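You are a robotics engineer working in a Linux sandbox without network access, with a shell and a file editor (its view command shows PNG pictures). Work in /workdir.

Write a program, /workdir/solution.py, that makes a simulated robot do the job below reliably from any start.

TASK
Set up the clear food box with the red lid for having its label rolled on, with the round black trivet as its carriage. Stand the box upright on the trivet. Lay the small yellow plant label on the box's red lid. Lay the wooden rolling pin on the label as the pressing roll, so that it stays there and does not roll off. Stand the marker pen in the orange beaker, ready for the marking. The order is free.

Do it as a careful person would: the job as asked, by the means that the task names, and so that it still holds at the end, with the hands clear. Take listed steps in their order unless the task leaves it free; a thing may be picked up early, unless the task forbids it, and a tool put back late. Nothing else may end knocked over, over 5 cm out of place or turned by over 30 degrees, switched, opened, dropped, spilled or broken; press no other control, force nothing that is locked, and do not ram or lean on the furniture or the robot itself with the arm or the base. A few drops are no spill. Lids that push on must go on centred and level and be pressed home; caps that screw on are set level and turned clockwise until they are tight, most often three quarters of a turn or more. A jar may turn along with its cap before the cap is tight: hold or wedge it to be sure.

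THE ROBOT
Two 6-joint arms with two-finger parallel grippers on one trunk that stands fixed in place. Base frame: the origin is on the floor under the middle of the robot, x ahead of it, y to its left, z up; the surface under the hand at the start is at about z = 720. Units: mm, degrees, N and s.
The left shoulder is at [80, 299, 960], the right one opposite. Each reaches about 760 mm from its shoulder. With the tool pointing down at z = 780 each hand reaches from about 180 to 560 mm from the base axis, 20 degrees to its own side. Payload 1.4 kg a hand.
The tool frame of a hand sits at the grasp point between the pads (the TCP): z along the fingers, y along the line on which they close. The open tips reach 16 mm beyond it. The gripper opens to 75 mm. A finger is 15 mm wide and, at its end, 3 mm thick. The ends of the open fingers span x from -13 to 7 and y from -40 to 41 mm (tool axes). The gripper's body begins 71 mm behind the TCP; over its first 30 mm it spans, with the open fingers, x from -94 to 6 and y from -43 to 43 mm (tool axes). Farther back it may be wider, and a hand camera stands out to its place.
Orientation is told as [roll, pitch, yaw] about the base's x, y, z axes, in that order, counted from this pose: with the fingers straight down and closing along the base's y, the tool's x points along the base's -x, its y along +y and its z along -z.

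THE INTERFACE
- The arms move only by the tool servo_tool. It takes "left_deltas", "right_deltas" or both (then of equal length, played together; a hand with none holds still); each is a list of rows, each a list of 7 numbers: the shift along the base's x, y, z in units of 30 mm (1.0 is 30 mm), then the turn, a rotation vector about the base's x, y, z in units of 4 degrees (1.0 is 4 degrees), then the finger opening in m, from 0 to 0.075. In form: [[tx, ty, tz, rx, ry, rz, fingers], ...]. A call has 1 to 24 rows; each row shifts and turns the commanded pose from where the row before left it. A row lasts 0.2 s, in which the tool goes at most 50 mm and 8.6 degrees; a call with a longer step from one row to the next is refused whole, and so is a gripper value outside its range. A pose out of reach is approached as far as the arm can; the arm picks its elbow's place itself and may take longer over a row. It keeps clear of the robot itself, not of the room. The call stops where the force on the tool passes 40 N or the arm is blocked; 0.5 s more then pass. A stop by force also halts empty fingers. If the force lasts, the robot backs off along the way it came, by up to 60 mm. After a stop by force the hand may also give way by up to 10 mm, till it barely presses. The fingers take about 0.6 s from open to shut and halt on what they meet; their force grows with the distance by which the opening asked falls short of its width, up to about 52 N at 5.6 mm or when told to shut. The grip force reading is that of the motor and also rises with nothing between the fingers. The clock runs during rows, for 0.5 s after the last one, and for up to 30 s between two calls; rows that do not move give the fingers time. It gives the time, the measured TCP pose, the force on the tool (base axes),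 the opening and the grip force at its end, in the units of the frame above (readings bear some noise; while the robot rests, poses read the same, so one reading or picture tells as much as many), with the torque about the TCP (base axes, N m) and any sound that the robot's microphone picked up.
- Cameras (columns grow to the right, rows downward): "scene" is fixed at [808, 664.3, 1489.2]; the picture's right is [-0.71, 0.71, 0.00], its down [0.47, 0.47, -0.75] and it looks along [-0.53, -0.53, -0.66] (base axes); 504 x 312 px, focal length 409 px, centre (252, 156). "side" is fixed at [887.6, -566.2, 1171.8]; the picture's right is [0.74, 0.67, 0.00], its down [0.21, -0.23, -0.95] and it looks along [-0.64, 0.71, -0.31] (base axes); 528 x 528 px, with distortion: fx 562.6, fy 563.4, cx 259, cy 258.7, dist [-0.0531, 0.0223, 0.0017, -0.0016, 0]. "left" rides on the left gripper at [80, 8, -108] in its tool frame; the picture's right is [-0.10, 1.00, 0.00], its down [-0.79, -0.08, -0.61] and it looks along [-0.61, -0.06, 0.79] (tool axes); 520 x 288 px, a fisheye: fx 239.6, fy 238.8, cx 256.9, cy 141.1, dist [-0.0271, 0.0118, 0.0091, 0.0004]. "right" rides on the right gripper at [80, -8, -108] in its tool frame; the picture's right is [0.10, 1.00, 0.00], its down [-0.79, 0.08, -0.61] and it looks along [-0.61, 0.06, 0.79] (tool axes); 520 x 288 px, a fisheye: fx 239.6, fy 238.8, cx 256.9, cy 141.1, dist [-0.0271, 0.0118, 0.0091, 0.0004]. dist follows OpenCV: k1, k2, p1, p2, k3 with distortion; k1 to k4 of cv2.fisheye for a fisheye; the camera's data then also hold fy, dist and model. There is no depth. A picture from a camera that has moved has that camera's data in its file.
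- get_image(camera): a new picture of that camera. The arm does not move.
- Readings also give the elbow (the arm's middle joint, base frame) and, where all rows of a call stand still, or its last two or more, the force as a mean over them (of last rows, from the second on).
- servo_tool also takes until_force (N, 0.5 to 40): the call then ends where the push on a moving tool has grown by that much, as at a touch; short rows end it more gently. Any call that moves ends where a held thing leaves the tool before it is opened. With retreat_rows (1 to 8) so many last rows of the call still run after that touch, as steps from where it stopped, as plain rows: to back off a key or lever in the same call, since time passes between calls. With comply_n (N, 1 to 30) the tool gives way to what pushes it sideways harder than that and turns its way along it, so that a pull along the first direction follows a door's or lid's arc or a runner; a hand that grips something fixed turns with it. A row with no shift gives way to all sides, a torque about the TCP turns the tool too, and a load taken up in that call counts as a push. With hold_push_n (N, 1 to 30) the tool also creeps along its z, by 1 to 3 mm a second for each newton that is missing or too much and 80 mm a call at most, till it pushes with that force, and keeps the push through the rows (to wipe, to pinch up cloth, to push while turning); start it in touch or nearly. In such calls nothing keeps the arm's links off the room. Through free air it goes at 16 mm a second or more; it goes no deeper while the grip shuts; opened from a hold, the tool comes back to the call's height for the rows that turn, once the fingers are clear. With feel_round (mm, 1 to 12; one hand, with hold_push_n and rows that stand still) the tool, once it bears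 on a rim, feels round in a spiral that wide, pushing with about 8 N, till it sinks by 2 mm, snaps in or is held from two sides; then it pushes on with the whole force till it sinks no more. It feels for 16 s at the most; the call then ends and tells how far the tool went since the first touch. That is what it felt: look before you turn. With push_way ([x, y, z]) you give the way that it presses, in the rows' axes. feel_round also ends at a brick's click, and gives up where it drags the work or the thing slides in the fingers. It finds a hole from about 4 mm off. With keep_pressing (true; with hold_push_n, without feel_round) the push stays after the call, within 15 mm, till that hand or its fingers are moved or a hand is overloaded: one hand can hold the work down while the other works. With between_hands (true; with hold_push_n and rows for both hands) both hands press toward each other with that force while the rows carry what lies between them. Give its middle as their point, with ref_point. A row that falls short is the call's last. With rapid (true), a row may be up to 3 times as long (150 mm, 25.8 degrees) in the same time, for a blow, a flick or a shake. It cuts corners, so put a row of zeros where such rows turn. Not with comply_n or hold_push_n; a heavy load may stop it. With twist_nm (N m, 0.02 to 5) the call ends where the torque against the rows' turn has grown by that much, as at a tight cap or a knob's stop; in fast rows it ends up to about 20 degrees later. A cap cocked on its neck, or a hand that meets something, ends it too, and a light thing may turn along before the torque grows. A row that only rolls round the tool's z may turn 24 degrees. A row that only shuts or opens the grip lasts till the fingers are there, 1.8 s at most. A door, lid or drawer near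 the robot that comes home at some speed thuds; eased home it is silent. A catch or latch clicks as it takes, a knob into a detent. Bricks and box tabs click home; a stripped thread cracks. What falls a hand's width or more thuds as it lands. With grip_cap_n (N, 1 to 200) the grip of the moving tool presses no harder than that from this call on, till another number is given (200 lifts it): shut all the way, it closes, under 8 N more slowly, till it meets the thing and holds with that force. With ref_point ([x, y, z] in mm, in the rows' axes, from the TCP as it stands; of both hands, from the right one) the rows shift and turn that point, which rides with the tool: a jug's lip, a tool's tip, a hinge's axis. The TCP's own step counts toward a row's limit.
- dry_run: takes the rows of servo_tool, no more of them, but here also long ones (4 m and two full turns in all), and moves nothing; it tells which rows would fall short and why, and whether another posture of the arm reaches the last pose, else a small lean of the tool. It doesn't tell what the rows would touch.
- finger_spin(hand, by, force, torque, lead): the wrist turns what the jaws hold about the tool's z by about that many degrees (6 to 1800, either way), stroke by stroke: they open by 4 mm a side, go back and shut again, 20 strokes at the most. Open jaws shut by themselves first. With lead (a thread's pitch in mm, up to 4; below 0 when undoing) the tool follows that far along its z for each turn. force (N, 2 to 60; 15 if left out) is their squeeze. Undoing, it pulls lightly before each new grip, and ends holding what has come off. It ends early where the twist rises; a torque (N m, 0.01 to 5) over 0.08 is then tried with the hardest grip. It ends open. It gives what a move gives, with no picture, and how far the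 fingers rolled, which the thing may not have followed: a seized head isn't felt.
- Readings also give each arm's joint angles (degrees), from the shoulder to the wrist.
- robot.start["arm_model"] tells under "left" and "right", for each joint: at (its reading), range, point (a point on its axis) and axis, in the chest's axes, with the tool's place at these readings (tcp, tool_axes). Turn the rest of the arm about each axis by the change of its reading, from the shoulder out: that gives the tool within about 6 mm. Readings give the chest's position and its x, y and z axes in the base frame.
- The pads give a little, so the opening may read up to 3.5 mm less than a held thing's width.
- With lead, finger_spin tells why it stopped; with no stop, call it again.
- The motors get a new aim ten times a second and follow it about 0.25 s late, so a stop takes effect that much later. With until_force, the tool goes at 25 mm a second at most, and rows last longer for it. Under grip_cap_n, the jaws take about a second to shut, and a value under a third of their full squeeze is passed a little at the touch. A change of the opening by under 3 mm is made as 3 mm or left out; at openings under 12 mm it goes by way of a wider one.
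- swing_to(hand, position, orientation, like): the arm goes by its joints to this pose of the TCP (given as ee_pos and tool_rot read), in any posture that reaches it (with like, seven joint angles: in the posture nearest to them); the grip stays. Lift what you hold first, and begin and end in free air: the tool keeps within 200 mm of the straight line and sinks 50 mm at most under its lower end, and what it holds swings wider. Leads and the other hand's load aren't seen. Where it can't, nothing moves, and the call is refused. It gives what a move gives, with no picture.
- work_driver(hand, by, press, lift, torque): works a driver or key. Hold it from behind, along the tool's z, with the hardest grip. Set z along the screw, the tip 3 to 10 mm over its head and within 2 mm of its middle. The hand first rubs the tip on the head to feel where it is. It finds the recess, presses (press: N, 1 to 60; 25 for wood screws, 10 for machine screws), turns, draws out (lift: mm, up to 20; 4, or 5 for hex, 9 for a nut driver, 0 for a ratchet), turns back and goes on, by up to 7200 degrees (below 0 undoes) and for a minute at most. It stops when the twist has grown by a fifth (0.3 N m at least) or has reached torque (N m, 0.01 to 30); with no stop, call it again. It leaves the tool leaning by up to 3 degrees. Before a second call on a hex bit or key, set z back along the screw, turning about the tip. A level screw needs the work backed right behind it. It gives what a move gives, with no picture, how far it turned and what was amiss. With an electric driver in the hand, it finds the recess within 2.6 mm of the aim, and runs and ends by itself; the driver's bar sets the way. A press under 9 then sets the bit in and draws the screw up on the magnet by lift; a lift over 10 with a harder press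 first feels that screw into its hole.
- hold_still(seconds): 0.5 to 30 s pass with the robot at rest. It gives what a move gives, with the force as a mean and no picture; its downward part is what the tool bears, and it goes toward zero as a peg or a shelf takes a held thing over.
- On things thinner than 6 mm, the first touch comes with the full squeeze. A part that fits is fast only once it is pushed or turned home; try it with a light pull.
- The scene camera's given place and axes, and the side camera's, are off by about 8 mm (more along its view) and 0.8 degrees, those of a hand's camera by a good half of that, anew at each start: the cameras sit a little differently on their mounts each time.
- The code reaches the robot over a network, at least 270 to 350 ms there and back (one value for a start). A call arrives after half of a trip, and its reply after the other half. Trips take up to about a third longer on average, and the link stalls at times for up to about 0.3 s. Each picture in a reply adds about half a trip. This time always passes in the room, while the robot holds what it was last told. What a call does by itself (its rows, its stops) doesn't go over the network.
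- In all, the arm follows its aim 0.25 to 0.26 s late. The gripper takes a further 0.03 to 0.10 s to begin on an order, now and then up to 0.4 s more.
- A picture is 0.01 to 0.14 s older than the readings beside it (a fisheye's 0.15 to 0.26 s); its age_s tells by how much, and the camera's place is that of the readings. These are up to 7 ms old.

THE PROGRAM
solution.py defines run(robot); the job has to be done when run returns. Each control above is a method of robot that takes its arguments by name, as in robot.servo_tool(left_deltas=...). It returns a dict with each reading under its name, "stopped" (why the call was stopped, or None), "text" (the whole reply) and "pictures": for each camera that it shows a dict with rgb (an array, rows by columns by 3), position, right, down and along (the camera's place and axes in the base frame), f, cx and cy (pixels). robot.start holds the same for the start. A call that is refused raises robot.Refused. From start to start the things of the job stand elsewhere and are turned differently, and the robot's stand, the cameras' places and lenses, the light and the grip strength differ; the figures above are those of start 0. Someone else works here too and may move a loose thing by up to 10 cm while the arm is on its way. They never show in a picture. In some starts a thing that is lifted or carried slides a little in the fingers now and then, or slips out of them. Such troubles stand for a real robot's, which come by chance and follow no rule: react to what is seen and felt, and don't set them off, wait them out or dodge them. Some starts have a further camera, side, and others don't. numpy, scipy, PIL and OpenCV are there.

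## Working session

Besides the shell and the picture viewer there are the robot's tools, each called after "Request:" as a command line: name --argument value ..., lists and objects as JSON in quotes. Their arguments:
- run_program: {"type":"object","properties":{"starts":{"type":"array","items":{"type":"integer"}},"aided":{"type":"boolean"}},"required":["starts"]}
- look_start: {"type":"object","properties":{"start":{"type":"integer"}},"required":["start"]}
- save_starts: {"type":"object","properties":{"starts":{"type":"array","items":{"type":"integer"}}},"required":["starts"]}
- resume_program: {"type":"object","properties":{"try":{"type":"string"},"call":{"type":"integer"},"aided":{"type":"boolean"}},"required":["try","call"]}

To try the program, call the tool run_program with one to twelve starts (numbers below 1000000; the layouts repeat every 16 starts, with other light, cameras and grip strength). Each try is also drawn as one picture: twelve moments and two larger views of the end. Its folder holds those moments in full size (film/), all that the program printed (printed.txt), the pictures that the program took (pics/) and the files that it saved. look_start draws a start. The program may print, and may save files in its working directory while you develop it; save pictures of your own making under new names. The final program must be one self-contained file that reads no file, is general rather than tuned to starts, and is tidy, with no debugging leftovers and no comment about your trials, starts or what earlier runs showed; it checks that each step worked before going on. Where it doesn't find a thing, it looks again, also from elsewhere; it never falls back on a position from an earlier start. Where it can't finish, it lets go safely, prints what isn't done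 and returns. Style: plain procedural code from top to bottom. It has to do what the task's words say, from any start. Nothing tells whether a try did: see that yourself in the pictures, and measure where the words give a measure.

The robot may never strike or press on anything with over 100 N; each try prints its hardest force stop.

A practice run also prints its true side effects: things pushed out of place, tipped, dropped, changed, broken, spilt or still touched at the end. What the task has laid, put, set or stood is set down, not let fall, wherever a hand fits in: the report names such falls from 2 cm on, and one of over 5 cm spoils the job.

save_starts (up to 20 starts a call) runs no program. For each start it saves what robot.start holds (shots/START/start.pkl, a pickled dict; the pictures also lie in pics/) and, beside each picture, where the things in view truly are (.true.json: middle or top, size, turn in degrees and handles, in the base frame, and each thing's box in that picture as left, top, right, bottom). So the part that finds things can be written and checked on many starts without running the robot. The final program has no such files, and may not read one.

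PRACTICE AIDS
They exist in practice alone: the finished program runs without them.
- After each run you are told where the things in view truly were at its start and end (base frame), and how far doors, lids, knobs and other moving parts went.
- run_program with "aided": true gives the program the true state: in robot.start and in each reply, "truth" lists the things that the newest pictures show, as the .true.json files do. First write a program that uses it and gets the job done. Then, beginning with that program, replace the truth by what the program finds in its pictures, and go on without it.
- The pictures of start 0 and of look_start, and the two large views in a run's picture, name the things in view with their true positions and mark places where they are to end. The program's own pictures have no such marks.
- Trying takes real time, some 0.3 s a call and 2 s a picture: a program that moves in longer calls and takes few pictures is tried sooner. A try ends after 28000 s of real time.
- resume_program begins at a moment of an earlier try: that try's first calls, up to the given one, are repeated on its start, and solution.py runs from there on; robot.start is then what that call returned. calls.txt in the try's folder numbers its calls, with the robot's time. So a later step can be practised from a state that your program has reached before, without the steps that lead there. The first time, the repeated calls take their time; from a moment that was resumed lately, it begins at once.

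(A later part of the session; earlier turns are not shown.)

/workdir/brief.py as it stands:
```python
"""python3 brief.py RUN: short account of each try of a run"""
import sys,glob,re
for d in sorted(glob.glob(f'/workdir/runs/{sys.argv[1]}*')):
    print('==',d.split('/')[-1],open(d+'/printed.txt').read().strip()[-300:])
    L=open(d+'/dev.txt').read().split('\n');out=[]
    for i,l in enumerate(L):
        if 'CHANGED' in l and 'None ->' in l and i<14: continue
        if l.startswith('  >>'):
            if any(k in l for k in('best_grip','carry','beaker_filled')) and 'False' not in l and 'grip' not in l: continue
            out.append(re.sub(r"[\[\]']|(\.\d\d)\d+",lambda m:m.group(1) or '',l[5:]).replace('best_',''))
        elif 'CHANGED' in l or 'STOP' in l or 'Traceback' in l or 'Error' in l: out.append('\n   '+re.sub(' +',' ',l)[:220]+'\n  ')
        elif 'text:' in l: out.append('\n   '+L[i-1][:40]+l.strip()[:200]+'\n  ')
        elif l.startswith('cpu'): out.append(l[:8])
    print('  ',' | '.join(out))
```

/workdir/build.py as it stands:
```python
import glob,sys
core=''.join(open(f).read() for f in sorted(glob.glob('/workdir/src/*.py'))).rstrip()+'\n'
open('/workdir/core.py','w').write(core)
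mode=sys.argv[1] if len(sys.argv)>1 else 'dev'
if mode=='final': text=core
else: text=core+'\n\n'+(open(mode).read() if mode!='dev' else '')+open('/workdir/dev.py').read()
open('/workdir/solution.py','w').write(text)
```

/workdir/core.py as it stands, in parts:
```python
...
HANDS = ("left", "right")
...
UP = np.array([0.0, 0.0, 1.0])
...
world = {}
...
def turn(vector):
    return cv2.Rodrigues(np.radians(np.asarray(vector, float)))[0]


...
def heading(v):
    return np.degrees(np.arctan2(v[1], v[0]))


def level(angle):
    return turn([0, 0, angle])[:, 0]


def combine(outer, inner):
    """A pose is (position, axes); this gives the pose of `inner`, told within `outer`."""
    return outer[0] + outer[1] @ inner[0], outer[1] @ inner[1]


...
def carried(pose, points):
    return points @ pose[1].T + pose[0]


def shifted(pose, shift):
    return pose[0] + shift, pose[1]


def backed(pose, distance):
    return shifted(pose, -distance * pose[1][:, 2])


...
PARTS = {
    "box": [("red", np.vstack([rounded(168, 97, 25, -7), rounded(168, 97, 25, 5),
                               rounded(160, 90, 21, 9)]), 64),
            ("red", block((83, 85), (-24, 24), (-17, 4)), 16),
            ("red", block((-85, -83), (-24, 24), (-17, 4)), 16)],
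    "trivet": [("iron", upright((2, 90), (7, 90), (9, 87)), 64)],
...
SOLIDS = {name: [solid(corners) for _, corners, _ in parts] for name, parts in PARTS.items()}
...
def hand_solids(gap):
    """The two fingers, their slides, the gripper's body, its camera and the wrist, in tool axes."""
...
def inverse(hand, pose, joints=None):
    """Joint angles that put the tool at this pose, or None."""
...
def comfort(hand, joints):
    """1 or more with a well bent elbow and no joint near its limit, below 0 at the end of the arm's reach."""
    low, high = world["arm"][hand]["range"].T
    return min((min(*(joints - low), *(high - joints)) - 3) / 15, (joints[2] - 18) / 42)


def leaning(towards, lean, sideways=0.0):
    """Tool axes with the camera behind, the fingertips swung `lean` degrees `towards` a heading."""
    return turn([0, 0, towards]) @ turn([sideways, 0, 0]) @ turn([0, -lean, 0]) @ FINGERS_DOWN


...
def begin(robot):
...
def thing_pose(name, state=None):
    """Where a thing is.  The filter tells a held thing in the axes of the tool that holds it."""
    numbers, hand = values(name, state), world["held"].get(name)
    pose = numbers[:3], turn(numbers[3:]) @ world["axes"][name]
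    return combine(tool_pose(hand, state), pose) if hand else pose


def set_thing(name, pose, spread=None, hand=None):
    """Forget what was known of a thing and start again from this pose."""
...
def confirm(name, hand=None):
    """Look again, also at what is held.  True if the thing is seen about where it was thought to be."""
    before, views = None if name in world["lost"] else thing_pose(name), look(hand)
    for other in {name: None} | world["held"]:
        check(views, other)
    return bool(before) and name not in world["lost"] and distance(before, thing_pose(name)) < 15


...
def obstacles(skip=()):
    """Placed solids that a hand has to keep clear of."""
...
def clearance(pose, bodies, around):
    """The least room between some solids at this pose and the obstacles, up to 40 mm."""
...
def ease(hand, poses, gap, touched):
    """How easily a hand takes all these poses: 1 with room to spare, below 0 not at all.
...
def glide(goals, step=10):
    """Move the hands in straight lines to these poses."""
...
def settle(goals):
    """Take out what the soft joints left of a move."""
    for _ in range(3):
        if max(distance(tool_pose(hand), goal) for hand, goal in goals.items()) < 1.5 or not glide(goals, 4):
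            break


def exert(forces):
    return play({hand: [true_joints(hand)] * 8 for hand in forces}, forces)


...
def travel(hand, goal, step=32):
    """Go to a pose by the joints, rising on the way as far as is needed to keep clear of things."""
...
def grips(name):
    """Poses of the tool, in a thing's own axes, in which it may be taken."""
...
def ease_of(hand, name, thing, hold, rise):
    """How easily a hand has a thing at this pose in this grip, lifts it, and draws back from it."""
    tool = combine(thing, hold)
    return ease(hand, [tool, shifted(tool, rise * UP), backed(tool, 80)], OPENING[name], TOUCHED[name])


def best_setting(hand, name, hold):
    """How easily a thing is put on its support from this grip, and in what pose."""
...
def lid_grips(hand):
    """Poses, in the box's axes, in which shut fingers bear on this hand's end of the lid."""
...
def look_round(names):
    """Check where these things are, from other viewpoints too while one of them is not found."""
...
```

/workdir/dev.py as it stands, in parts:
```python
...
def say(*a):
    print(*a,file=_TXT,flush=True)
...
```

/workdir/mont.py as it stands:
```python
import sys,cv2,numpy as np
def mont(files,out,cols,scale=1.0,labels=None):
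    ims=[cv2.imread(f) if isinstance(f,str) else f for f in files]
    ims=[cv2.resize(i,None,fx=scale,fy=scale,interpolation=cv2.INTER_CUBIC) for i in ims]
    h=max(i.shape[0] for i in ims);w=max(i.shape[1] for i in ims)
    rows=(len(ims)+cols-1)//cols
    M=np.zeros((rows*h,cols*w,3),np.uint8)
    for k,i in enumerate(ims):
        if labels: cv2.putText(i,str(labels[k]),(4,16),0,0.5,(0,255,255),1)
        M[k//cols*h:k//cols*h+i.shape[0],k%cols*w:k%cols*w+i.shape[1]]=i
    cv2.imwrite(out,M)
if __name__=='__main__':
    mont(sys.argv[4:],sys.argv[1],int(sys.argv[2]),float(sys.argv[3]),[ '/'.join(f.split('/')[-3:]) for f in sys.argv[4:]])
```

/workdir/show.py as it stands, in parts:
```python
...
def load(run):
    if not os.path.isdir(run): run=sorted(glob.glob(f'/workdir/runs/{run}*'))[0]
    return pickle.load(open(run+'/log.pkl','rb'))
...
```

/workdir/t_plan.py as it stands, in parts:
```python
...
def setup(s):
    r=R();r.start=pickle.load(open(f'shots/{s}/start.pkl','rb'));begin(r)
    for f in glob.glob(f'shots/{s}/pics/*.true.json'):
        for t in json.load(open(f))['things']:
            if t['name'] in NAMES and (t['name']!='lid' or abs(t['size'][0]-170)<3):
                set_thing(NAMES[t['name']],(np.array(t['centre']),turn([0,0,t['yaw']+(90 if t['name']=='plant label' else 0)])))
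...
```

Request:
run_program --starts '[2,5,9,11,12,13]' --aided true

```text
start 2: the program ran to its end; ended at 563 s after 380 calls; force stops 0; side effects: none; picture: runs/018_start2/film.png
truly, at the start (base frame, mm): food box middle [490.0, -192.0, 750.0], turned -90.0 degrees; trivet middle [500.0, -12.0, 729.0], turned -90.0 degrees; plant label middle [600.0, 148.0, 813.0], turned -90.0 degrees; lid middle [490.0, -192.0, 779.0], turned -90.0 degrees; rolling pin middle [350.0, -2.0, 748.0], turned -90.0 degrees; marker pen middle [477.0, 216.0, 729.0], turned -138.0 degrees; orange beaker middle [514.0, 380.0, 778.0], turned -119.0 degrees; tumbler middle [600.0, 148.0, 766.0], turned -90.0 degrees
truly, at the end (base frame, mm): food box middle [493.0, -17.0, 768.0], turned -94.0 degrees; trivet middle [500.0, -12.0, 729.0], turned -90.0 degrees; plant label middle [489.0, -52.0, 806.0], turned -174.0 degrees; lid middle [493.0, -17.0, 797.0], turned -94.0 degrees; rolling pin middle [489.0, -45.0, 835.0], turned -95.0 degrees; marker pen middle [517.0, 370.0, 788.0], turned -43.0 degrees; orange beaker middle [515.0, 379.0, 778.0], turned -119.0 degrees; tumbler middle [600.0, 148.0, 766.0], turned -90.0 degrees; measuring jug middle [700.0, -353.0, 792.0], turned -110.0 degrees
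truly, parts that move: kitchen scale tare button slides from 0 (shut) to 2 (open) mm: -0 at the start, -0 to -0 on the way, -0 at the end
Done.

start 5: the program ran to its end; ended at 447 s after 290 calls; force stops 0; side effects: none; picture: runs/018_start5/film.png
truly, at the start (base frame, mm): food box middle [490.0, -260.0, 750.0], turned -90.0 degrees; trivet middle [500.0, -80.0, 729.0], turned -90.0 degrees; plant label middle [600.0, 80.0, 813.0], turned -90.0 degrees; lid middle [490.0, -260.0, 779.0], turned -90.0 degrees; rolling pin middle [350.0, -70.0, 748.0], turned -90.0 degrees; marker pen middle [453.0, 126.0, 729.0], turned -123.0 degrees; orange beaker middle [575.0, 210.0, 778.0], turned -23.0 degrees; tumbler middle [600.0, 80.0, 766.0], turned -90.0 degrees
truly, at the end (base frame, mm): food box middle [503.0, -80.0, 768.0], turned -92.0 degrees; trivet middle [500.0, -80.0, 729.0], turned -90.0 degrees; plant label middle [490.0, -120.0, 806.0], turned -162.0 degrees; lid middle [503.0, -80.0, 797.0], turned -92.0 degrees; rolling pin middle [493.0, -111.0, 835.0], turned -92.0 degrees; marker pen middle [591.0, 214.0, 790.0], turned 37.0 degrees; orange beaker middle [576.0, 210.0, 778.0], turned -23.0 degrees; measuring jug middle [700.0, -420.0, 792.0], turned -110.0 degrees; tumbler middle [600.0, 80.0, 766.0], turned -90.0 degrees
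truly, parts that move: kitchen scale tare button slides from 0 (shut) to 2 (open) mm: -0 at the start, -0 to -0 on the way, -0 at the end
Done.

start 9: the program ran to its end; ended at 522 s after 369 calls; force stops 0; side effects: none; picture: runs/018_start9/film.png
truly, at the start (base frame, mm): food box middle [440.0, -147.0, 750.0], turned -90.0 degrees; trivet middle [453.0, 48.0, 729.0], turned 1.0 degrees; plant label middle [550.0, 193.0, 813.0], turned -90.0 degrees; lid middle [440.0, -147.0, 779.0], turned -90.0 degrees; rolling pin middle [294.0, 59.0, 748.0], turned 89.0 degrees; marker pen middle [431.0, 263.0, 729.0], turned 82.0 degrees; orange beaker middle [457.0, 422.0, 778.0], turned 93.0 degrees; measuring jug middle [650.0, -307.0, 792.0], turned -110.0 degrees; hand scoop middle [665.0, -142.0, 741.0], turned -4.0 degrees; tumbler middle [550.0, 193.0, 766.0], turned -90.0 degrees; kitchen scale tare button middle [664.0, -12.0, 739.0], slid to -0.0 (shut 0.0, open 2.0)
truly, at the end (base frame, mm): food box middle [457.0, 47.0, 768.0], turned -90.0 degrees; trivet middle [453.0, 48.0, 729.0], turned 1.0 degrees; plant label middle [456.0, 10.0, 806.0], turned 179.0 degrees; lid middle [457.0, 47.0, 797.0], turned -90.0 degrees; rolling pin middle [457.0, 22.0, 834.0], turned 89.0 degrees; marker pen middle [471.0, 436.0, 790.0], turned -136.0 degrees; orange beaker middle [457.0, 422.0, 778.0], turned 93.0 degrees; tumbler middle [550.0, 193.0, 766.0], turned -90.0 degrees; measuring jug middle [650.0, -307.0, 792.0], turned -110.0 degrees; blue canister cap middle [759.0, 368.0, 907.0], turned -87.0 degrees; hand scoop middle [665.0, -142.0, 741.0], turned -4.0 degrees
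truly, parts that move: kitchen scale tare button slides from 0 (shut) to 2 (open) mm: -0 at the start, -0 to -0 on the way, -0 at the end
Done.

start 11: the program ran to its end; ended at 502 s after 363 calls; force stops 0; side effects: none; picture: runs/018_start11/film.png
truly, at the start (base frame, mm): food box middle [473.0, -290.0, 750.0], turned -90.0 degrees; trivet middle [483.0, -110.0, 729.0], turned -90.0 degrees; plant label middle [583.0, 50.0, 813.0], turned -90.0 degrees; lid middle [473.0, -290.0, 779.0], turned -90.0 degrees; rolling pin middle [333.0, -100.0, 748.0], turned -90.0 degrees; marker pen middle [407.0, 88.0, 729.0], turned -111.0 degrees; orange beaker middle [438.0, 268.0, 778.0], turned -154.0 degrees
truly, at the end (base frame, mm): food box middle [486.0, -111.0, 768.0], turned -91.0 degrees; trivet middle [483.0, -110.0, 729.0], turned -90.0 degrees; plant label middle [477.0, -147.0, 806.0], turned -160.0 degrees; lid middle [486.0, -111.0, 797.0], turned -91.0 degrees; rolling pin middle [483.0, -141.0, 835.0], turned -91.0 degrees; marker pen middle [447.0, 277.0, 790.0], turned 42.0 degrees; orange beaker middle [438.0, 268.0, 778.0], turned -154.0 degrees; measuring jug middle [683.0, -450.0, 792.0], turned -110.0 degrees; tumbler middle [583.0, 50.0, 766.0], turned -90.0 degrees; hand scoop middle [698.0, -285.0, 741.0], turned -4.0 degrees
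truly, parts that move: kitchen scale tare button slides from 0 (shut) to 2 (open) mm: -0 at the start, -0 to -0 on the way, -0 at the end
Done.

start 12: the program ran to its end; ended at 745 s after 504 calls; force stops 0; side effects: none; picture: runs/018_start12/film.png
truly, at the start (base frame, mm): food box middle [440.0, -138.0, 750.0], turned -90.0 degrees; trivet middle [450.0, 42.0, 729.0], turned -90.0 degrees; plant label middle [550.0, 202.0, 813.0], turned -90.0 degrees; lid middle [440.0, -138.0, 779.0], turned -90.0 degrees; rolling pin middle [300.0, 52.0, 748.0], turned -90.0 degrees; marker pen middle [423.0, 258.0, 729.0], turned -13.0 degrees; orange beaker middle [450.0, 366.0, 778.0], turned -131.0 degrees; measuring jug middle [650.0, -299.0, 792.0], turned -110.0 degrees; hand scoop middle [665.0, -133.0, 741.0], turned -4.0 degrees; tumbler middle [550.0, 202.0, 766.0], turned -90.0 degrees
truly, at the end (base frame, mm): food box middle [460.0, 39.0, 768.0], turned -85.0 degrees; trivet middle [450.0, 42.0, 729.0], turned -90.0 degrees; plant label middle [459.0, 3.0, 806.0], turned -175.0 degrees; lid middle [460.0, 39.0, 797.0], turned -85.0 degrees; rolling pin middle [457.0, 18.0, 835.0], turned -86.0 degrees; marker pen middle [517.0, 338.0, 789.0], turned -28.0 degrees; orange beaker middle [508.0, 342.0, 778.0], turned -130.0 degrees; tumbler middle [550.0, 202.0, 766.0], turned -90.0 degrees; measuring jug middle [650.0, -299.0, 792.0], turned -110.0 degrees; blue canister cap middle [759.0, 377.0, 907.0], turned -87.0 degrees
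truly, parts that move: kitchen scale tare button slides from 0 (shut) to 2 (open) mm: -0 at the start, -0 to -0 on the way, -0 at the end
Done.

start 13: the program ran to its end; ended at 470 s after 318 calls; force stops 0; side effects: none; picture: runs/018_start13/film.png
truly, at the start (base frame, mm): food box middle [540.0, -186.0, 750.0], turned -90.0 degrees; trivet middle [550.0, -6.0, 729.0], turned -90.0 degrees; plant label middle [650.0, 154.0, 813.0], turned -90.0 degrees; lid middle [540.0, -186.0, 779.0], turned -90.0 degrees; rolling pin middle [381.0, 75.0, 748.0], turned 92.0 degrees; marker pen middle [521.0, 251.0, 729.0], turned -149.0 degrees; orange beaker middle [673.0, 272.0, 778.0], turned 53.0 degrees; tumbler middle [650.0, 154.0, 766.0], turned -90.0 degrees
truly, at the end (base frame, mm): food box middle [550.0, -10.0, 768.0], turned -93.0 degrees; trivet middle [550.0, -6.0, 729.0], turned -90.0 degrees; plant label middle [538.0, -48.0, 806.0], turned -164.0 degrees; lid middle [550.0, -10.0, 797.0], turned -93.0 degrees; rolling pin middle [542.0, -42.0, 834.0], turned 87.0 degrees; marker pen middle [604.0, 295.0, 729.0], turned 70.0 degrees; orange beaker middle [673.0, 272.0, 778.0], turned 53.0 degrees; tumbler middle [650.0, 154.0, 766.0], turned -90.0 degrees
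truly, parts that move: kitchen scale tare button slides from 0 (shut) to 2 (open) mm: -0 at the start, -0 to -0 on the way, -0 at the end
Not done: the marker pen does not stand in the beaker
```

```bash
cd /workdir; python3 brief.py 018
```

```text
== 018_start11 Done.
   grip pen 4s right | take right, pen 7s True | setting right, pen 0s -1.46 | better_rest right, pen 3s 413.9  95.4 729.  | put right, pen 5s True | grip pen 4s right | take right, pen 6s True | setting right, pen 0s 0.75 | put right, pen, beaker 8s True | grip label 0s left | take left, label 6s True | setting left, label 0s 0.80 | put left, label, box 7s True | grip pin 0s right | take right, pin 7s True | setting right, pin 0s 0.98 | put right, pin, box 7s True | cpu 118.
== 018_start12 Done.
   grip pen 1s left | take left, pen 10s True | setting left, pen 0s -1.13 | better_rest left, pen 4s 405.8 227.3 729.1 | put left, pen 8s True | 
    check beaker 0s CHANGED [450.8 364.5 777.1] -> [507. 347. 777.1] [-1,4,-1]
   | grip pen 3s left | take left, pen 6s True | setting left, pen 0s 0.81 | 
   #105 t=168 travel<put<g<carry 24 l [415.8 175.5 845.5] F[ 0.3 -0.5 -0.5] gap 0.0 g43 STOP stopped in row 7 (left hand): the held thing left the tool; the commanded pose is now the measured one 
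   | put left, pen, beaker 1s False | 
    check pen 2s CHANGED None -> [410.5 217.6 729. ] [0,4,-1]
   | grip pen 2s left | take left, pen 6s True | setting left, pen 0s -1.23 | better_rest left, pen 2s 410.6 217.8 728.9 | put left, pen 6s True | grip pen 4s left | take left, pen 6s True | setting left, pen 0s 0.80 | put left, pen, beaker 8s True | grip label 0s left | take left, label 6s True | setting left, label 0s 0.99 | put left, label, box 5s True | 
    check box 0s CHANGED [454.4 42.1 797.7] -> [460.9 40.8 797.8] [1,2,1]
   | grip pin 0s left | take left, pin 7s True | setting left, pin 0s 0.92 | 
   #422 t=620 travel<put<g<carry 18 l [314.3 36.5 843.6] F[-2. -0.2 -0.2] gap 0.0 g42 STOP stopped in row 5 (left hand): the held thing left the tool; the commanded pose is now the measured one 
   | put left, pin, box 0s False | 
    check pin 4s CHANGED None -> [290.5 46. 747.9] [1,1,0]
   | grip pin 0s left | take left, pin 7s True | setting left, pin 0s 0.94 | put left, pin, box 8s True | cpu 169.
== 018_start13 Not done: the marker pen does not stand in the beaker
   grip pen 2s left | take left, pen 6s True | setting left, pen 0s -2.80 | better_rest left, pen 2s 533.7 250.  728.9 | put left, pen 5s True | grip pen 1s left | 
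    check pen 3s CHANGED [535.1 249.9 729.1] -> [617.6 294.1 728.8] [14,-1,0]
   | take left, pen 6s False | grip pen 0s None | grip pen 0s None | grip pen 0s None | grip label 0s left | take left, label 7s True | setting left, label 0s 0.90 | put left, label, box 6s True | 
    check box 0s CHANGED [565.7 -9.7 797.1] -> [558.3 -13.7 797.7] [9,-4,1]
   | grip pin 0s right | take right, pin 7s True | setting right, pin 0s 0.98 | 
   #307 t=451 exert<put<g<carry  8 r [538.2text: ['heard: pop']
   | put right, pin, box 8s True | 
   #308 t=453 grip<draw_back<carry<g  6 r [text: ['heard: snap']
   | cpu 93.2
== 018_start2 Done.
   grip pen 3s left | take left, pen 7s True | setting left, pen 0s -1.42 | better_rest left, pen 2s 471.3 216.8 729.2 | put left, pen 6s True | grip pen 1s left | 
    check pen 3s CHANGED [472.5 215.7 729.7] -> [504.4 172.3 729.1] [-5,0,0]
   | take left, pen 7s False | grip pen 1s left | take left, pen 6s True | setting left, pen 0s 0.81 | put left, pen, beaker 10s True | grip label 0s left | take left, label 30s True | setting left, label 0s 0.94 | 
    check label 0s CHANGED [484.1 -50.6 867.1] -> [484.5 -50.6 864. ] [-7,-4,-2]
   | put left, label, box 8s True | 
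    check box 0s CHANGED [493.7 -17.1 797.1] -> [487.4 -18.3 797.6] [-6,-2,1]
   | grip pin 0s right | take right, pin 7s True | setting right, pin 0s 0.94 | put right, pin, box 7s True | cpu 154.
== 018_start5 Done.
   grip pen 2s left | take left, pen 7s True | setting left, pen 0s 0.81 | put left, pen, beaker 8s True | grip label 0s left | take left, label 6s True | setting left, label 0s 0.90 | 
    check label 0s CHANGED [ 489. -122.9 845.4] -> [ 490.2 -122.2 842.7] [-2,0,-2]
   | put left, label, box 7s True | grip pin 0s right | take right, pin 40s True | setting right, pin 0s 0.98 | put right, pin, box 8s True | cpu 126.
== 018_start9 Done.
   grip pen 4s left | take left, pen 7s True | setting left, pen 0s 0.81 | 
   #41 t=71 travel<put<g<carry 24 l [428.6 204.4 855.7] F[-0.1 -0.6 -0.6] gap 0.0 g41 STOP stopped in row 5 (left hand): the held thing left the tool; the commanded pose is now the measured one 
   | put left, pen, beaker 1s False | 
    check pen 3s CHANGED None -> [433.4 241.2 729.1] [-3,-2,0]
   | grip pen 2s left | 
   #77 t=128 glide<take<g<carry 9 l [424.3 186.2 788.2] F[ 0.5 -0.2 0.4] gap 0.0 g11 STOP stopped in row 7 (left hand): the held thing left the tool; the commanded pose is now the measured one 
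   | 
    check pen 0s CHANGED [430.5 242.1 771.2] -> [436.7 238.5 732.6] [0,-2,5]
   | take left, pen 7s False | 
    check pen 3s CHANGED None -> [434.1 237.5 729.2] [-3,-2,1]
   | grip pen 2s left | take left, pen 6s True | setting left, pen 0s 0.88 | put left, pen, beaker 7s True | grip label 0s left | take left, label 6s True | setting left, label 0s 0.99 | put left, label, box 7s True | grip pin 0s left | take left, pin 7s True | setting left, pin 0s 0.94 | 
   #358 t=504 exert<put<g<carry  8 l [456.6text: ['heard: pop']
   | put left, pin, box 8s True | 
   #359 t=506 grip<draw_back<carry<g  6 l [text: ['heard: snap']
   | cpu 127.
```

```bash
cd /workdir; for s in 9 13 2 5 11 12; do echo == $s; grep -n "exert<put" -B6 -A5 runs/018_start$s/dev.txt | tail -12 | grep -v ">>" | cut -d- -f2- | cut -c1-170; done
```

```text
== 9
#342 t=486 glide<put<g<carry  8 l [459.1  12.  877.5] F[-0.9 -0.8 -2.2] gap 55.0 g54  
#348 look 2s box:0.87[-7,-7,1] trivet:0.90[-6,-6,-2] beaker:0.90[-1,-4,-1] label:0.47[-6,-8,0] pin*:0.37[-6,-6,5]
#349 t=494 glide<put<g<carry  6 l [457.6  11.2 852.1] F[-0.4  0.5 -2.9] gap 55.0 g54  
#355 look 2s box:0.87[-7,-7,1] trivet:0.87[-6,-6,-2] beaker:0.90[-1,-4,-1] label:0.20[-6,-8,0] pin*:0.37[-7,-8,3]
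#356 t=500 glide<put<g<carry  4 l [457.8   9.8 844.4] F[ 0.8 -0.1 -2.7] gap 55.0 g54  
#357 t=502 glide<settle<put<g  3 l [456.9  12.3 842.8] F[-1.6  1.4 -4.1] gap 55.0 g54  
5.1  3.2] gap 55.0 g54  
      text: ['heard: pop']
#359 t=506 grip<draw_back<carry<g  6 l [456.2  13.2 840.7] F[ 0.7 -1.   1.3] gap 59.0 g0  
      text: ['heard: snap']
#360 t=508 grip<draw_back<carry<g  6 l [455.5  13.  840.2] F[ 1.2 -1.7  0.8] gap 74.1 g0  
== 13
#296 t=437 glide<put<g<carry  6 r [537.6 -46.4 850.5] F[-0.9  0.7 -1.9] gap 55.0 g55  
#302 look 2s box:0.86[9,-5,0] trivet:0.87[10,-5,-1] beaker:0.84[12,-4,-1] label:0.52[9,-6,0] pen:0.91[14,-3,0] pin*:0.55[6,0,4]
#303 t=444 glide<put<g<carry  4 r [539.2 -44.  843.9] F[ 4.5  3.1 -2.2] gap 55.0 g55  
#304 t=445 glide<settle<put<g  3 r [539.2 -44.  843.8] F[-4.1 -2.8 -3.3] gap 55.0 g54  
#305 t=447 glide<settle<put<g  3 r [538.8 -42.8 844.5] F[-5.6 -4.9 -4.5] gap 55.0 g55  
#306 t=448 glide<settle<put<g  2 r [539.4 -41.9 844.6] F[-6.1 -3.8 -3.4] gap 55.0 g55  
42.3 841.9] F[-2.9 -4.1  1.6] gap 55.0 g55  
      text: ['heard: pop']
#308 t=453 grip<draw_back<carry<g  6 r [537.1 -40.9 841. ] F[-4.1 -3.   1.4] gap 58.9 g0  
      text: ['heard: snap']
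#309 t=456 grip<draw_back<carry<g  6 r [536.9 -40.6 841. ] F[-2.7 -2.2  1.2] gap 74.1 g0  
== 2
#359 t=532 glide<put<g<carry  6 r [490.7 -36.3 849.5] F[ 0.2  0.4 -2.7] gap 55.0 g60  
#365 look 2s box:0.86[-7,-3,0] trivet:0.82[-7,-3,-1] beaker:0.87[-5,0,-1] label:0.53[-7,-4,-1] pin*:0.50[-7,-5,0]
#366 t=539 glide<put<g<carry  5 r [491.7 -36.4 838. ] F[-1.1  0.1 -3.4] gap 55.0 g59  
#367 t=540 glide<settle<put<g  2 r [493.4 -38.6 838.2] F[ 1.6  2.2 -4.3] gap 55.0 g59  
#368 t=542 glide<settle<put<g  2 r [490.8 -38.  837.1] F[ 1.3  0.5 -4.9] gap 55.0 g59  
#369 t=543 glide<settle<put<g  3 r [490.8 -40.4 838.5] F[-2.4 -0.2 -6.5] gap 55.0 g59  
39.2 835.8] F[-1.5 -2.  -1.2] gap 55.0 g59  
#371 t=548 grip<draw_back<carry<g  6 r [491.  -38.6 839.4] F[-2.4 -1.6 -1.4] gap 59.3 g0  
#372 t=550 grip<draw_back<carry<g  6 r [491.4 -37.6 839.8] F[ 2.7  2.2 -0.5] gap 74.1 g0  
#373 t=554 glide<draw_back<carry<g  13 r [472.5 -35.1 895. ] F[ 1.3 -1.  -1.9] gap 74.1 g0  
== 5
#269 look 2s box:0.84[-4,-2,1] trivet:0.84[-2,-1,-1] beaker:0.84[0,-2,-1] label:0.68[-3,-2,0] pin*:0.36[-4,-1,3]
#270 t=418 glide<put<g<carry  5 r [ 494.9 -106.   849.6] F[ 0.6  0.2 -2.5] gap 55.2 g53  
#276 look 2s box:0.85[-4,-2,1] trivet:0.81[-3,-2,-1] beaker:0.84[0,-2,-1] label:0.63[-3,-2,0] pin*:0.39[-3,-1,4]
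#277 t=425 glide<put<g<carry  4 r [ 494.4 -106.   842.1] F[ 4.1  2.1 -0.1] gap 55.2 g53  
#278 t=426 glide<settle<put<g  2 r [ 494.3 -106.7  842.1] F[-1.   0.7 -1.2] gap 55.2 g53  
#279 t=428 glide<settle<put<g  2 r [ 493.5 -105.9  842.4] F[ 4.7  3.3 -1.3] gap 55.2 g52  
105.9  840.9] F[-1.5 -1.4  1. ] gap 55.2 g53  
#281 t=433 grip<draw_back<carry<g  6 r [ 492.4 -106.2  841.1] F[0.9 0.4 0.2] gap 59.2 g0  
#282 t=435 grip<draw_back<carry<g  6 r [ 492.4 -106.8  841.2] F[-1.8 -1.   0.1] gap 74.0 g0  
#283 t=438 glide<draw_back<carry<g  13 r [ 475.4 -107.7  889.2] F[ 3.   2.5 -1.1] gap 74.0 g0  
== 11
#342 t=474 glide<put<g<carry  6 r [ 483.5 -139.3  847.2] F[ 1.2  0.  -3.7] gap 55.1 g59  
#348 look 2s box:0.89[6,9,0] trivet:0.84[6,9,-1] beaker:0.80[1,11,-1] label:0.38[6,9,-1] pin*:0.48[7,9,1]
#349 t=480 glide<put<g<carry  5 r [ 483.5 -138.8  836.7] F[ 0.8  0.1 -3.2] gap 55.1 g58  
#350 t=482 glide<settle<put<g  3 r [ 483.9 -141.3  837.8] F[-0.4  1.6 -6.3] gap 55.1 g58  
#351 t=483 glide<settle<put<g  2 r [ 488.6 -139.8  840.1] F[ 5.5  3.8 -6.1] gap 55.1 g59  
#352 t=484 glide<settle<put<g  3 r [ 482.8 -141.5  837.4] F[ 2.5  1.5 -5.2] gap 55.1 g59  
141.9  835.4] F[-1.9 -0.6 -1.8] gap 55.1 g59  
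#354 t=489 grip<draw_back<carry<g  6 r [ 481.5 -142.2  835.6] F[-3.1 -1.6 -0.9] gap 59.1 g0  
#355 t=491 grip<draw_back<carry<g  6 r [ 481.3 -142.4  835.7] F[-3.  -1.6 -0.9] gap 74.1 g0  
#356 t=494 glide<draw_back<carry<g  13 r [ 473.8 -144.7  893.5] F[-0.2 -0.4 -1.5] gap 74.1 g0  
== 12
#482 t=711 glide<put<g<carry  5 l [463.1  11.1 847.5] F[-2.2  1.  -3.2] gap 55.2 g56  
#488 look 2s box:0.85[1,2,1] trivet:0.69[3,2,-1] beaker:0.90[0,4,-1] label:0.31[2,1,0] pin*:0.37[2,0,0]
#489 t=719 glide<put<g<carry  4 l [462.8   9.3 839.7] F[-1.3  1.5 -3.4] gap 55.2 g56  
#490 t=720 glide<settle<put<g  2 l [462.2   9.2 838.2] F[ 1.4  0.1 -4.8] gap 55.2 g56  
#491 t=722 glide<settle<put<g  3 l [461.7  10.8 838.5] F[-0.7  0.9 -5.2] gap 55.2 g56  
#492 t=723 glide<settle<put<g  3 l [460.6  12.1 840.4] F[-1.6  1.6 -6.4] gap 55.2 g56  
0.6 -1.8] gap 55.2 g56  
#494 t=728 grip<draw_back<carry<g  6 l [459.3  10.5 840. ] F[-2.2  2.  -1.5] gap 59.4 g0  
#495 t=731 grip<draw_back<carry<g  6 l [460.1  10.2 840.3] F[ 1.7 -1.8 -0.9] gap 74.2 g0  
#496 t=734 glide<draw_back<carry<g  13 l [441.7  11.6 897.6] F[ 3.6 -3.8  0.3] gap 74.2 g0  
```

View /workdir/runs/018_start13/film.png

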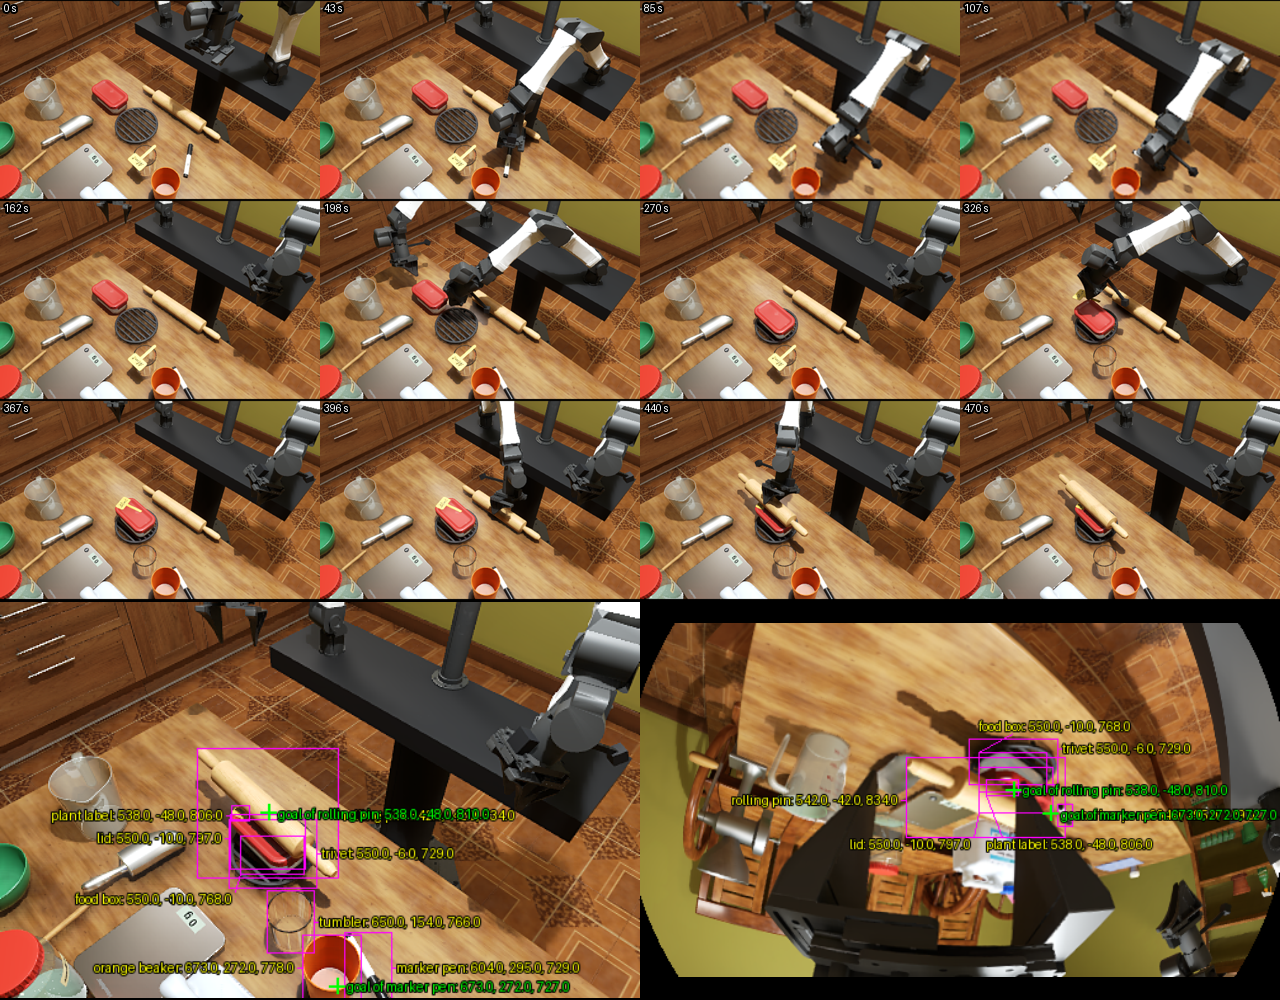

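```bash
cd /workdir; cat > hist.py <<'E'
"""python3 hist.py RUN thing: true pose of a thing whenever it changed"""
import sys
from show import *
for d in sorted(glob.glob(f'/workdir/runs/{sys.argv[1]}*')):
  L=load(d)
  for n in sys.argv[2:]:
    last=None;out=[]
    for e in L:
        if n in e['truth']:
            p,a,t=e['truth'][n];v=np.r_[p,heading(a[:,0]),t or 0].round().astype(int)
            if last is None or np.abs(v-last).max()>1: out.append(f"#{e['n']}{v.tolist()}".replace(' ',''));last=v
    print(d.split('/')[-1],n,' '.join(out))
E
python3 hist.py 018 box; grep -n "take \['left', 'label'\]" -A26 runs/018_start12/dev.txt | cut -d- -f2- | cut -c1-170
```

```text
018_start11 box #8[473,-290,779,-90,0] #198[472,-289,812,-91,3] #205[485,-113,821,-93,4] #212[485,-112,808,-92,5] #225[486,-111,797,-91,0]
018_start12 box #8[440,-138,779,-90,0] #297[439,-135,813,-88,3] #304[451,41,815,-91,6] #311[451,41,804,-91,6] #323[453,40,797,-89,0] #388[460,39,797,-85,0]
018_start13 box #8[540,-186,779,-90,0] #144[541,-188,780,-90,0] #151[544,-187,808,-92,5] #158[558,-8,819,-92,2] #165[556,-6,805,-93,3] #177[557,-5,797,-92,0] #247[549,-10,797,-93,0]
018_start2 box #8[490,-192,779,-90,0] #206[492,-193,779,-93,0] #213[492,-194,809,-97,2] #220[505,-16,817,-94,4] #227[499,-16,800,-93,2] #239[500,-16,797,-93,0] #310[493,-16,797,-94,0]
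018_start5 box #8[490,-260,779,-90,0] #126[490,-259,815,-91,2] #133[503,-84,822,-91,4] #140[503,-82,809,-92,5] #152[504,-81,797,-92,0]
018_start9 box #8[440,-147,779,-90,0] #205[440,-149,779,-91,0] #212[439,-148,811,-91,2] #219[457,43,818,-90,5] #226[455,46,804,-90,7] #238[457,47,797,-90,0]
175:  >> take ['left', 'label'] 6s True
  >> best_setting ['left', 'label'] 0s 0.9966666666666667
#356 t=530 travel<put<g<carry  24 l [478.7  34.9 884.1] F[ 0.3  0.2 -0.1] gap 10.1 g27  
#357 t=532 travel<put<g<carry  9 l [460.    3.1 886.1] F[-3.   2.4 -0.6] gap 10.1 g27  
#363 look 2s box:0.76[1,2,1] trivet:0.67[4,2,-1] beaker:0.91[0,4,-1] label*:0.61[1,0,-1] pin:0.68[2,0,0]
#364 t=540 glide<put<g<carry  8 l [453.    3.1 852.1] F[0.3 0.4 0.8] gap 10.1 g27  
#370 look 2s box:0.72[2,2,1] trivet:0.64[4,2,-1] beaker:0.90[0,4,-1] label*:0.54[2,-2,-1] pin:0.68[2,0,0]
#371 t=547 glide<put<g<carry  5 l [454.6   4.5 830.2] F[ 0.6 -0.8  1.2] gap 10.1 g27  
#377 look 2s box:0.72[2,2,1] trivet:0.66[4,2,-1] beaker:0.91[0,4,-1] label*:0.63[1,0,-1] pin:0.66[2,0,0]
#378 t=554 glide<put<g<carry  5 l [455.    4.5 821.1] F[ 3.  -1.8  3.7] gap 10.1 g26  
  >> put ['left', 'label', 'box'] 5s True
#379 t=556 grip<draw_back<carry<g  6 l [454.6   3.6 821.8] F[ 0.3 -0.1  0.6] gap 14.8 g0  
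#380 t=559 grip<draw_back<carry<g  6 l [454.2   3.3 822. ] F[ 0.4 -0.5  0.5] gap 31.9 g0  
#381 t=562 glide<draw_back<carry<g  13 l [452.2  33.7 864.3] F[ 0.1 -1.5 -2.6] gap 31.9 g0  
  >> carry ['label'] 11s None
#382 t=568 travel<park<look_round  24 l [340.  337.8 993.1] F[2.6 0.2 1.7] gap 31.9 g0  
#388 look 2s box:0.26[-6,3,1] trivet:0.72[3,2,-1] beaker:0.86[0,4,-1] label:0.85[2,1,0] pin:0.84[2,0,0]
     check box 0s CHANGED [454.4  42.1 797.7] -> [460.9  40.8 797.8] [1,2,1]
  >> beaker_filled [] 0s True
  >> best_grip ['pin'] 0s left
#389 t=580 travel<take<g<carry  21 l [301.5  48.4 838.5] F[-2.   2.8  0. ] gap 73.6 g0  
#395 look 2s box:0.84[1,1,1] trivet:0.70[3,2,-1] beaker:0.87[0,4,-1] label:0.85[2,1,0] pin:0.73[2,0,0]
#396 t=588 glide<take<g<carry  10 l [298.1  46.9 783.5] F[-0.6  0.9  2.7] gap 73.6 g0  
#402 look 1s box:0.83[0,2,1] trivet:0.70[3,2,-1] beaker:0.71[0,4,-1] label:0.83[2,1,0] pin:0.70[2,0,0]
#403 t=595 glide<take<g<carry  8 l [296.7  45.  754.1] F[-0.9  1.5  0.3] gap 73.6 g0  
#409 look 1s box:0.79[0,2,1] trivet:0.65[3,2,-1] beaker:0.64[0,4,-1] label:0.83[2,1,0] pin:0.74[2,0,0]
#410 t=602 glide<take<g<carry  4 l [300.9  40.4 749.6] F[-2.5  1.7  1.4] gap 73.6 g0  
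```

```bash
cd /workdir; cat > t_mc.py <<'E'
import os
os.environ['OMP_NUM_THREADS']='1';os.environ['OPENBLAS_NUM_THREADS']='1'
from t_plan import *
rng=np.random.default_rng(int(sys.argv[2]));name=sys.argv[1]
def moved(s,name):
    while True:
        setup(s);p,a=thing_pose(name);q=(p+rng.uniform(50,100)*level(rng.uniform(0,360)),turn([0,0,rng.uniform(-30,30)*(name in('pen','box','pin'))])@a)
        bx=thing_pose('box')[0][0]
        far=carried(q,np.vstack([s_[0] for s_ in SOLIDS[name]]))
        if name=='box' and far[:,0].max()>bx+112 or name=='trivet' and far[:,0].max()>bx+190 or far[:,0].min()<bx-195: continue
        if clearance(q,SOLIDS[name],obstacles([name,'table']))>8: set_thing(name,q);return q
out=[]
for s in range(16):
    line=f'{s:2d}'
    for k in range(int(sys.argv[3])):
        q=moved(s,name)
        if name in('pen','pin'):
            w=max(ease_of(h,name,q,hold,50) for hold in grips(name) for h in HANDS)
        elif name=='beaker':
            w=max(best_setting(h,'pen',hold)[0] for hold in grips('pen')[:6:2] for h in HANDS)
        else:
            home=thing_pose('box');tg=lambda r:(thing_pose('trivet')[0]+(68.5+r)*UP,home[1])
            def rate(hand,hold):
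                poses=[combine(b,hold) for b in (home,shifted(home,35*UP),tg(20),tg(0))]
                return ease(hand,poses+[backed(poses[0],100),backed(poses[-1],60)],0,['box'])
            w=min(max(rate(h,hold) for hold in lid_grips(h)) for h in HANDS)
        out.append(w);line+=f' {w:5.2f}'+(f'({q[0][0]:.0f},{q[0][1]:.0f},{heading(q[1][:,0]):.0f})' if w<0.3 else '')
    print(line,flush=True)
out=np.array(out);print(name,'share <0:',(out<0).mean(),'<0.3:',(out<0.3).mean(),'<0.55:',(out<.55).mean())
E
(python3 t_mc.py pen 0 8 & (python3 t_mc.py trivet 0 6; python3 t_mc.py box 0 6) > /tmp/b.txt; wait; cat /tmp/b.txt)
```

```text
 0  0.93  1.00  0.82  1.00  1.00  1.00  1.00  1.00
 1  1.00  1.00  1.00  1.00  1.00  1.00  1.00  1.00
 2  1.00  0.39  1.00  1.00  0.95  0.64 -1.35(571,197,-167)  0.53
 3  1.00  1.00  1.00  1.00  0.63  0.37  1.00  1.00
 4  1.00  1.00  1.00  1.00  1.00  0.96  1.00  1.00
 5  0.48  1.00  0.28(512,89,-119)  0.87 -0.40(518,166,-94)  0.79  1.00  1.00
 6  1.00  0.09(469,213,25)  1.00  0.38  0.41  1.00  0.53  1.00
 7  0.55  1.00  1.00  1.00 -0.49(437,93,90)  1.00  1.00  0.80
 8  1.00  1.00  1.00  1.00  1.00  1.00  1.00  1.00
 9  1.00  1.00  1.00  0.62  1.00  0.63  1.00  0.13(506,306,73)
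10  1.00  0.32 -0.27(570,260,-74)  0.78  0.26(550,217,-81)  1.00  1.00 -0.21(431,146,-79)
11  1.00  1.00  0.62  1.00  0.66  0.97  0.98  1.00
12 -1.00(404,325,-26)  0.29(364,309,-6) -0.89(380,325,-25)  0.15(462,198,-38)  1.00  1.00 -1.23(406,315,-9)  0.13(466,180,-27)
13  1.00  1.00  1.00  1.00  1.00  1.00  0.61  1.00
14  1.00  1.00  1.00  1.00  1.00  0.84  0.70  0.14(357,310,157)
15  0.74 -0.17(578,186,36)  1.00  0.18(584,269,49)  1.00  0.10(551,144,44)  1.00 -1.15(608,253,81)
pen share <0: 0.078125 <0.3: 0.15625 <0.55: 0.2265625
 0  1.00  1.00  0.71  0.71  1.00  1.00
 1  0.45  0.80  0.35  1.00  0.35  1.00
 2  0.86 -0.11(553,6,-90)  0.38  0.68  0.59  0.29(550,-1,-90)
 3 -0.69(523,-47,-90)  0.31  0.71 -0.12(522,-58,-90)  0.80  1.00
 4  1.00 -0.05(553,-10,-90)  0.69  0.23(576,-21,-90)  1.00  1.00
 5  0.44 -0.80(566,-51,-90) -0.59(558,-48,-90)  0.52  0.93 -0.12(551,-51,-90)
 6  0.71  1.00  0.71 -0.02(499,59,-90)  1.00  0.26(483,69,-90)
 7  0.16(591,-46,-90)  0.35  0.06(591,-44,-90)  0.91 -0.11(604,-44,-90)  0.91
 8  0.21(566,13,-90)  0.22(585,8,-90)  0.09(581,12,-90)  1.00 -0.77(563,33,-90)  1.00
 9 -0.22(520,50,1)  1.00  0.71  0.71 -0.79(511,62,1) -0.55(517,56,1)
10 -0.69(626,35,-89) -0.13(629,23,-89)  0.35  0.37  0.38 -0.20(619,27,-89)
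11 -0.59(551,-86,-90)  0.10(542,-97,-90)  0.35  0.29(549,-103,-90) -0.43(539,-75,-90)  0.60
12  0.47 -0.15(521,57,-90)  1.00  1.00  1.00 -0.50(534,60,-90)
13  1.00  0.96  1.00  1.00  0.32  0.42
14 -0.82(512,62,-90) -0.57(511,57,-90) -0.69(527,56,-90)  1.00  1.00  0.71
15  1.00  1.00  1.00 -0.41(609,26,-90)  0.49 -0.93(622,33,-90)
trivet share <0: 0.2604166666666667 <0.3: 0.3645833333333333 <0.55: 0.53125
 0  1.00  1.00  1.00  1.00  1.00  0.37
 1  0.45  0.51  0.78 -9.00(480,-272,-119) -9.00(519,-267,-116)  0.36
 2  0.78  0.36  0.90  1.00  0.46  0.47
 3  0.81  0.20(459,-350,-91)  0.81 -9.00(459,-315,-106)  0.12(477,-329,-61)  1.00
 4  0.41  0.70  0.51 -0.82(520,-278,-60)  0.54  0.91
 5  0.38  0.93  0.96  0.47 -9.00(531,-343,-97) -9.00(523,-326,-79)
 6  1.00  0.36  0.35  1.00  1.00  0.43
 7  0.89  1.00  0.57 -9.00(571,-304,-91) -9.00(578,-311,-79)  0.93
 8  1.00 -9.00(520,-245,-107)  0.70  1.00  1.00  1.00
 9  1.00  0.35  0.74  1.00  1.00  1.00
10 -9.00(583,-247,-104) -9.00(526,-248,-111)  0.85 -9.00(581,-217,-104)  1.00  1.00
11 -9.00(493,-345,-119)  0.59 -0.88(432,-359,-80)  0.67  0.36 -9.00(531,-335,-92)
12  1.00  1.00  0.53  0.85  1.00  0.41
13 -9.00(572,-252,-110)  0.36 -9.00(562,-262,-100)  0.79  0.49 -9.00(577,-247,-119)
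14  1.00  1.00  0.41  1.00  0.95  0.86
15  0.95  1.00  1.00  0.82 -9.00(588,-228,-94)  1.00
box share <0: 0.19791666666666666 <0.3: 0.21875 <0.55: 0.4479166666666667
```

```bash
cd /workdir; cat > t_why.py <<'E'
from t_plan import *
BN='fingerA fingerB slides body camera wrist'.split()
def why(hand,pose,gap,touched):
    q=inverse(hand,pose)
    if q is None: return 'noIK'
    out=[f'c{comfort(hand,q):.2f}']
    for nm in ['table','robot','stand',*PARTS]:
        ar=obstacles([x for x in ['table','robot','stand',*PARTS] if x!=nm])
        for k,b in enumerate(hand_solids(gap)):
            if k<2 and nm in touched: continue
            c=clearance(pose,[b],ar)
            if c<(14 if k<2 else 18): out.append(f'{BN[k]}-{nm}:{c:.0f}')
    return ' '.join(out)
if __name__=='__main__':
  for s,xy in ((0,(508,86)),(14,(511,57)),(10,(626,35))):
    setup(s);set_thing('trivet',(np.r_[xy,729.],np.eye(3)));home=thing_pose('box');print(s,thing_pose('label')[0])
    for hand in HANDS:
        for hold in lid_grips(hand):
            print('  ',hand,why(hand,combine((thing_pose('trivet')[0]+68.5*UP,home[1]),hold),0,['box']))
E
python3 t_why.py
```

```text
0 [550. 221. 813.]
   left c1.76 fingerA-stand:-11 fingerB-stand:-2 fingerA-label:7
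   left c2.26 fingerA-stand:-7 fingerB-stand:-2 fingerA-label:8
   left c2.22 fingerA-stand:2 slides-stand:13 fingerA-label:-10 fingerB-label:13 slides-label:12
   left c1.92 fingerA-stand:-9 fingerB-stand:13 slides-stand:13 fingerA-label:-16 fingerB-label:1 slides-label:10
   right c1.36
   right c1.85
   right c1.95 camera-box:-6
   right c1.73 camera-box:-6
14 [550. 192. 813.]
   left c1.72 fingerA-stand:-11 fingerB-stand:-2 fingerA-label:7
   left c2.21 fingerA-stand:-8 fingerB-stand:-2 fingerA-label:8
   left c2.20 fingerA-stand:-1 slides-stand:13 camera-beaker:10 fingerA-label:-13 fingerB-label:10 slides-label:11
   left c1.91 fingerA-stand:-12 fingerB-stand:10 slides-stand:13 camera-beaker:-2 fingerA-label:-15 fingerB-label:-2 slides-label:10
   right c1.45
   right c1.94
   right c2.01 camera-box:-6
   right c1.79 camera-box:-6
10 [650. 171. 813.]
   left noIK
   left c1.20 fingerA-stand:-10 fingerB-stand:-1 fingerA-label:6 slides-label:14
   left c1.18 fingerA-stand:-15 fingerB-stand:5 slides-stand:13 fingerA-label:-22 fingerB-label:-3 slides-label:10
   left c0.64 fingerA-stand:-26 fingerB-stand:-5 slides-stand:13 camera-beaker:-12 fingerA-label:-12 fingerB-label:-12 slides-label:10
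   right noIK
   right c0.98
   right c1.04 camera-box:-6
   right c0.48 camera-box:-6
```

```bash
cd /workdir; cat > x_pop.py <<'E'
def run(robot):
    begin(robot)
    look_round(["trivet", "box", "beaker", "pin", "label", "pen"])
    hand='right';world['gap'][hand]=0
    for along,z,forces in ((0,5,(3,6,9,12,0)),(-78,9,(2,4,6,8,10,12,0)),(0,5,(2,4,6,9,0)),(-55,5,(3,6,9,12,0)),(0,5,(2,4,6,9,0))):
        def goal(h): return {hand:(carried(thing_pose('box'),np.array([along,0,z+16+h])),leaning(60,10))}
        say('--- along',along)
        travel(hand,goal(40)[hand]);confirm('box',hand);glide(goal(8),6);confirm('box',hand);settle(goal(3));glide(goal(0),2)
        for f in forces:
            say('force',f);exert({hand:-f*UP})
        glide(goal(40))
E
python3 build.py x_pop.py
```

```text
(no output)
```

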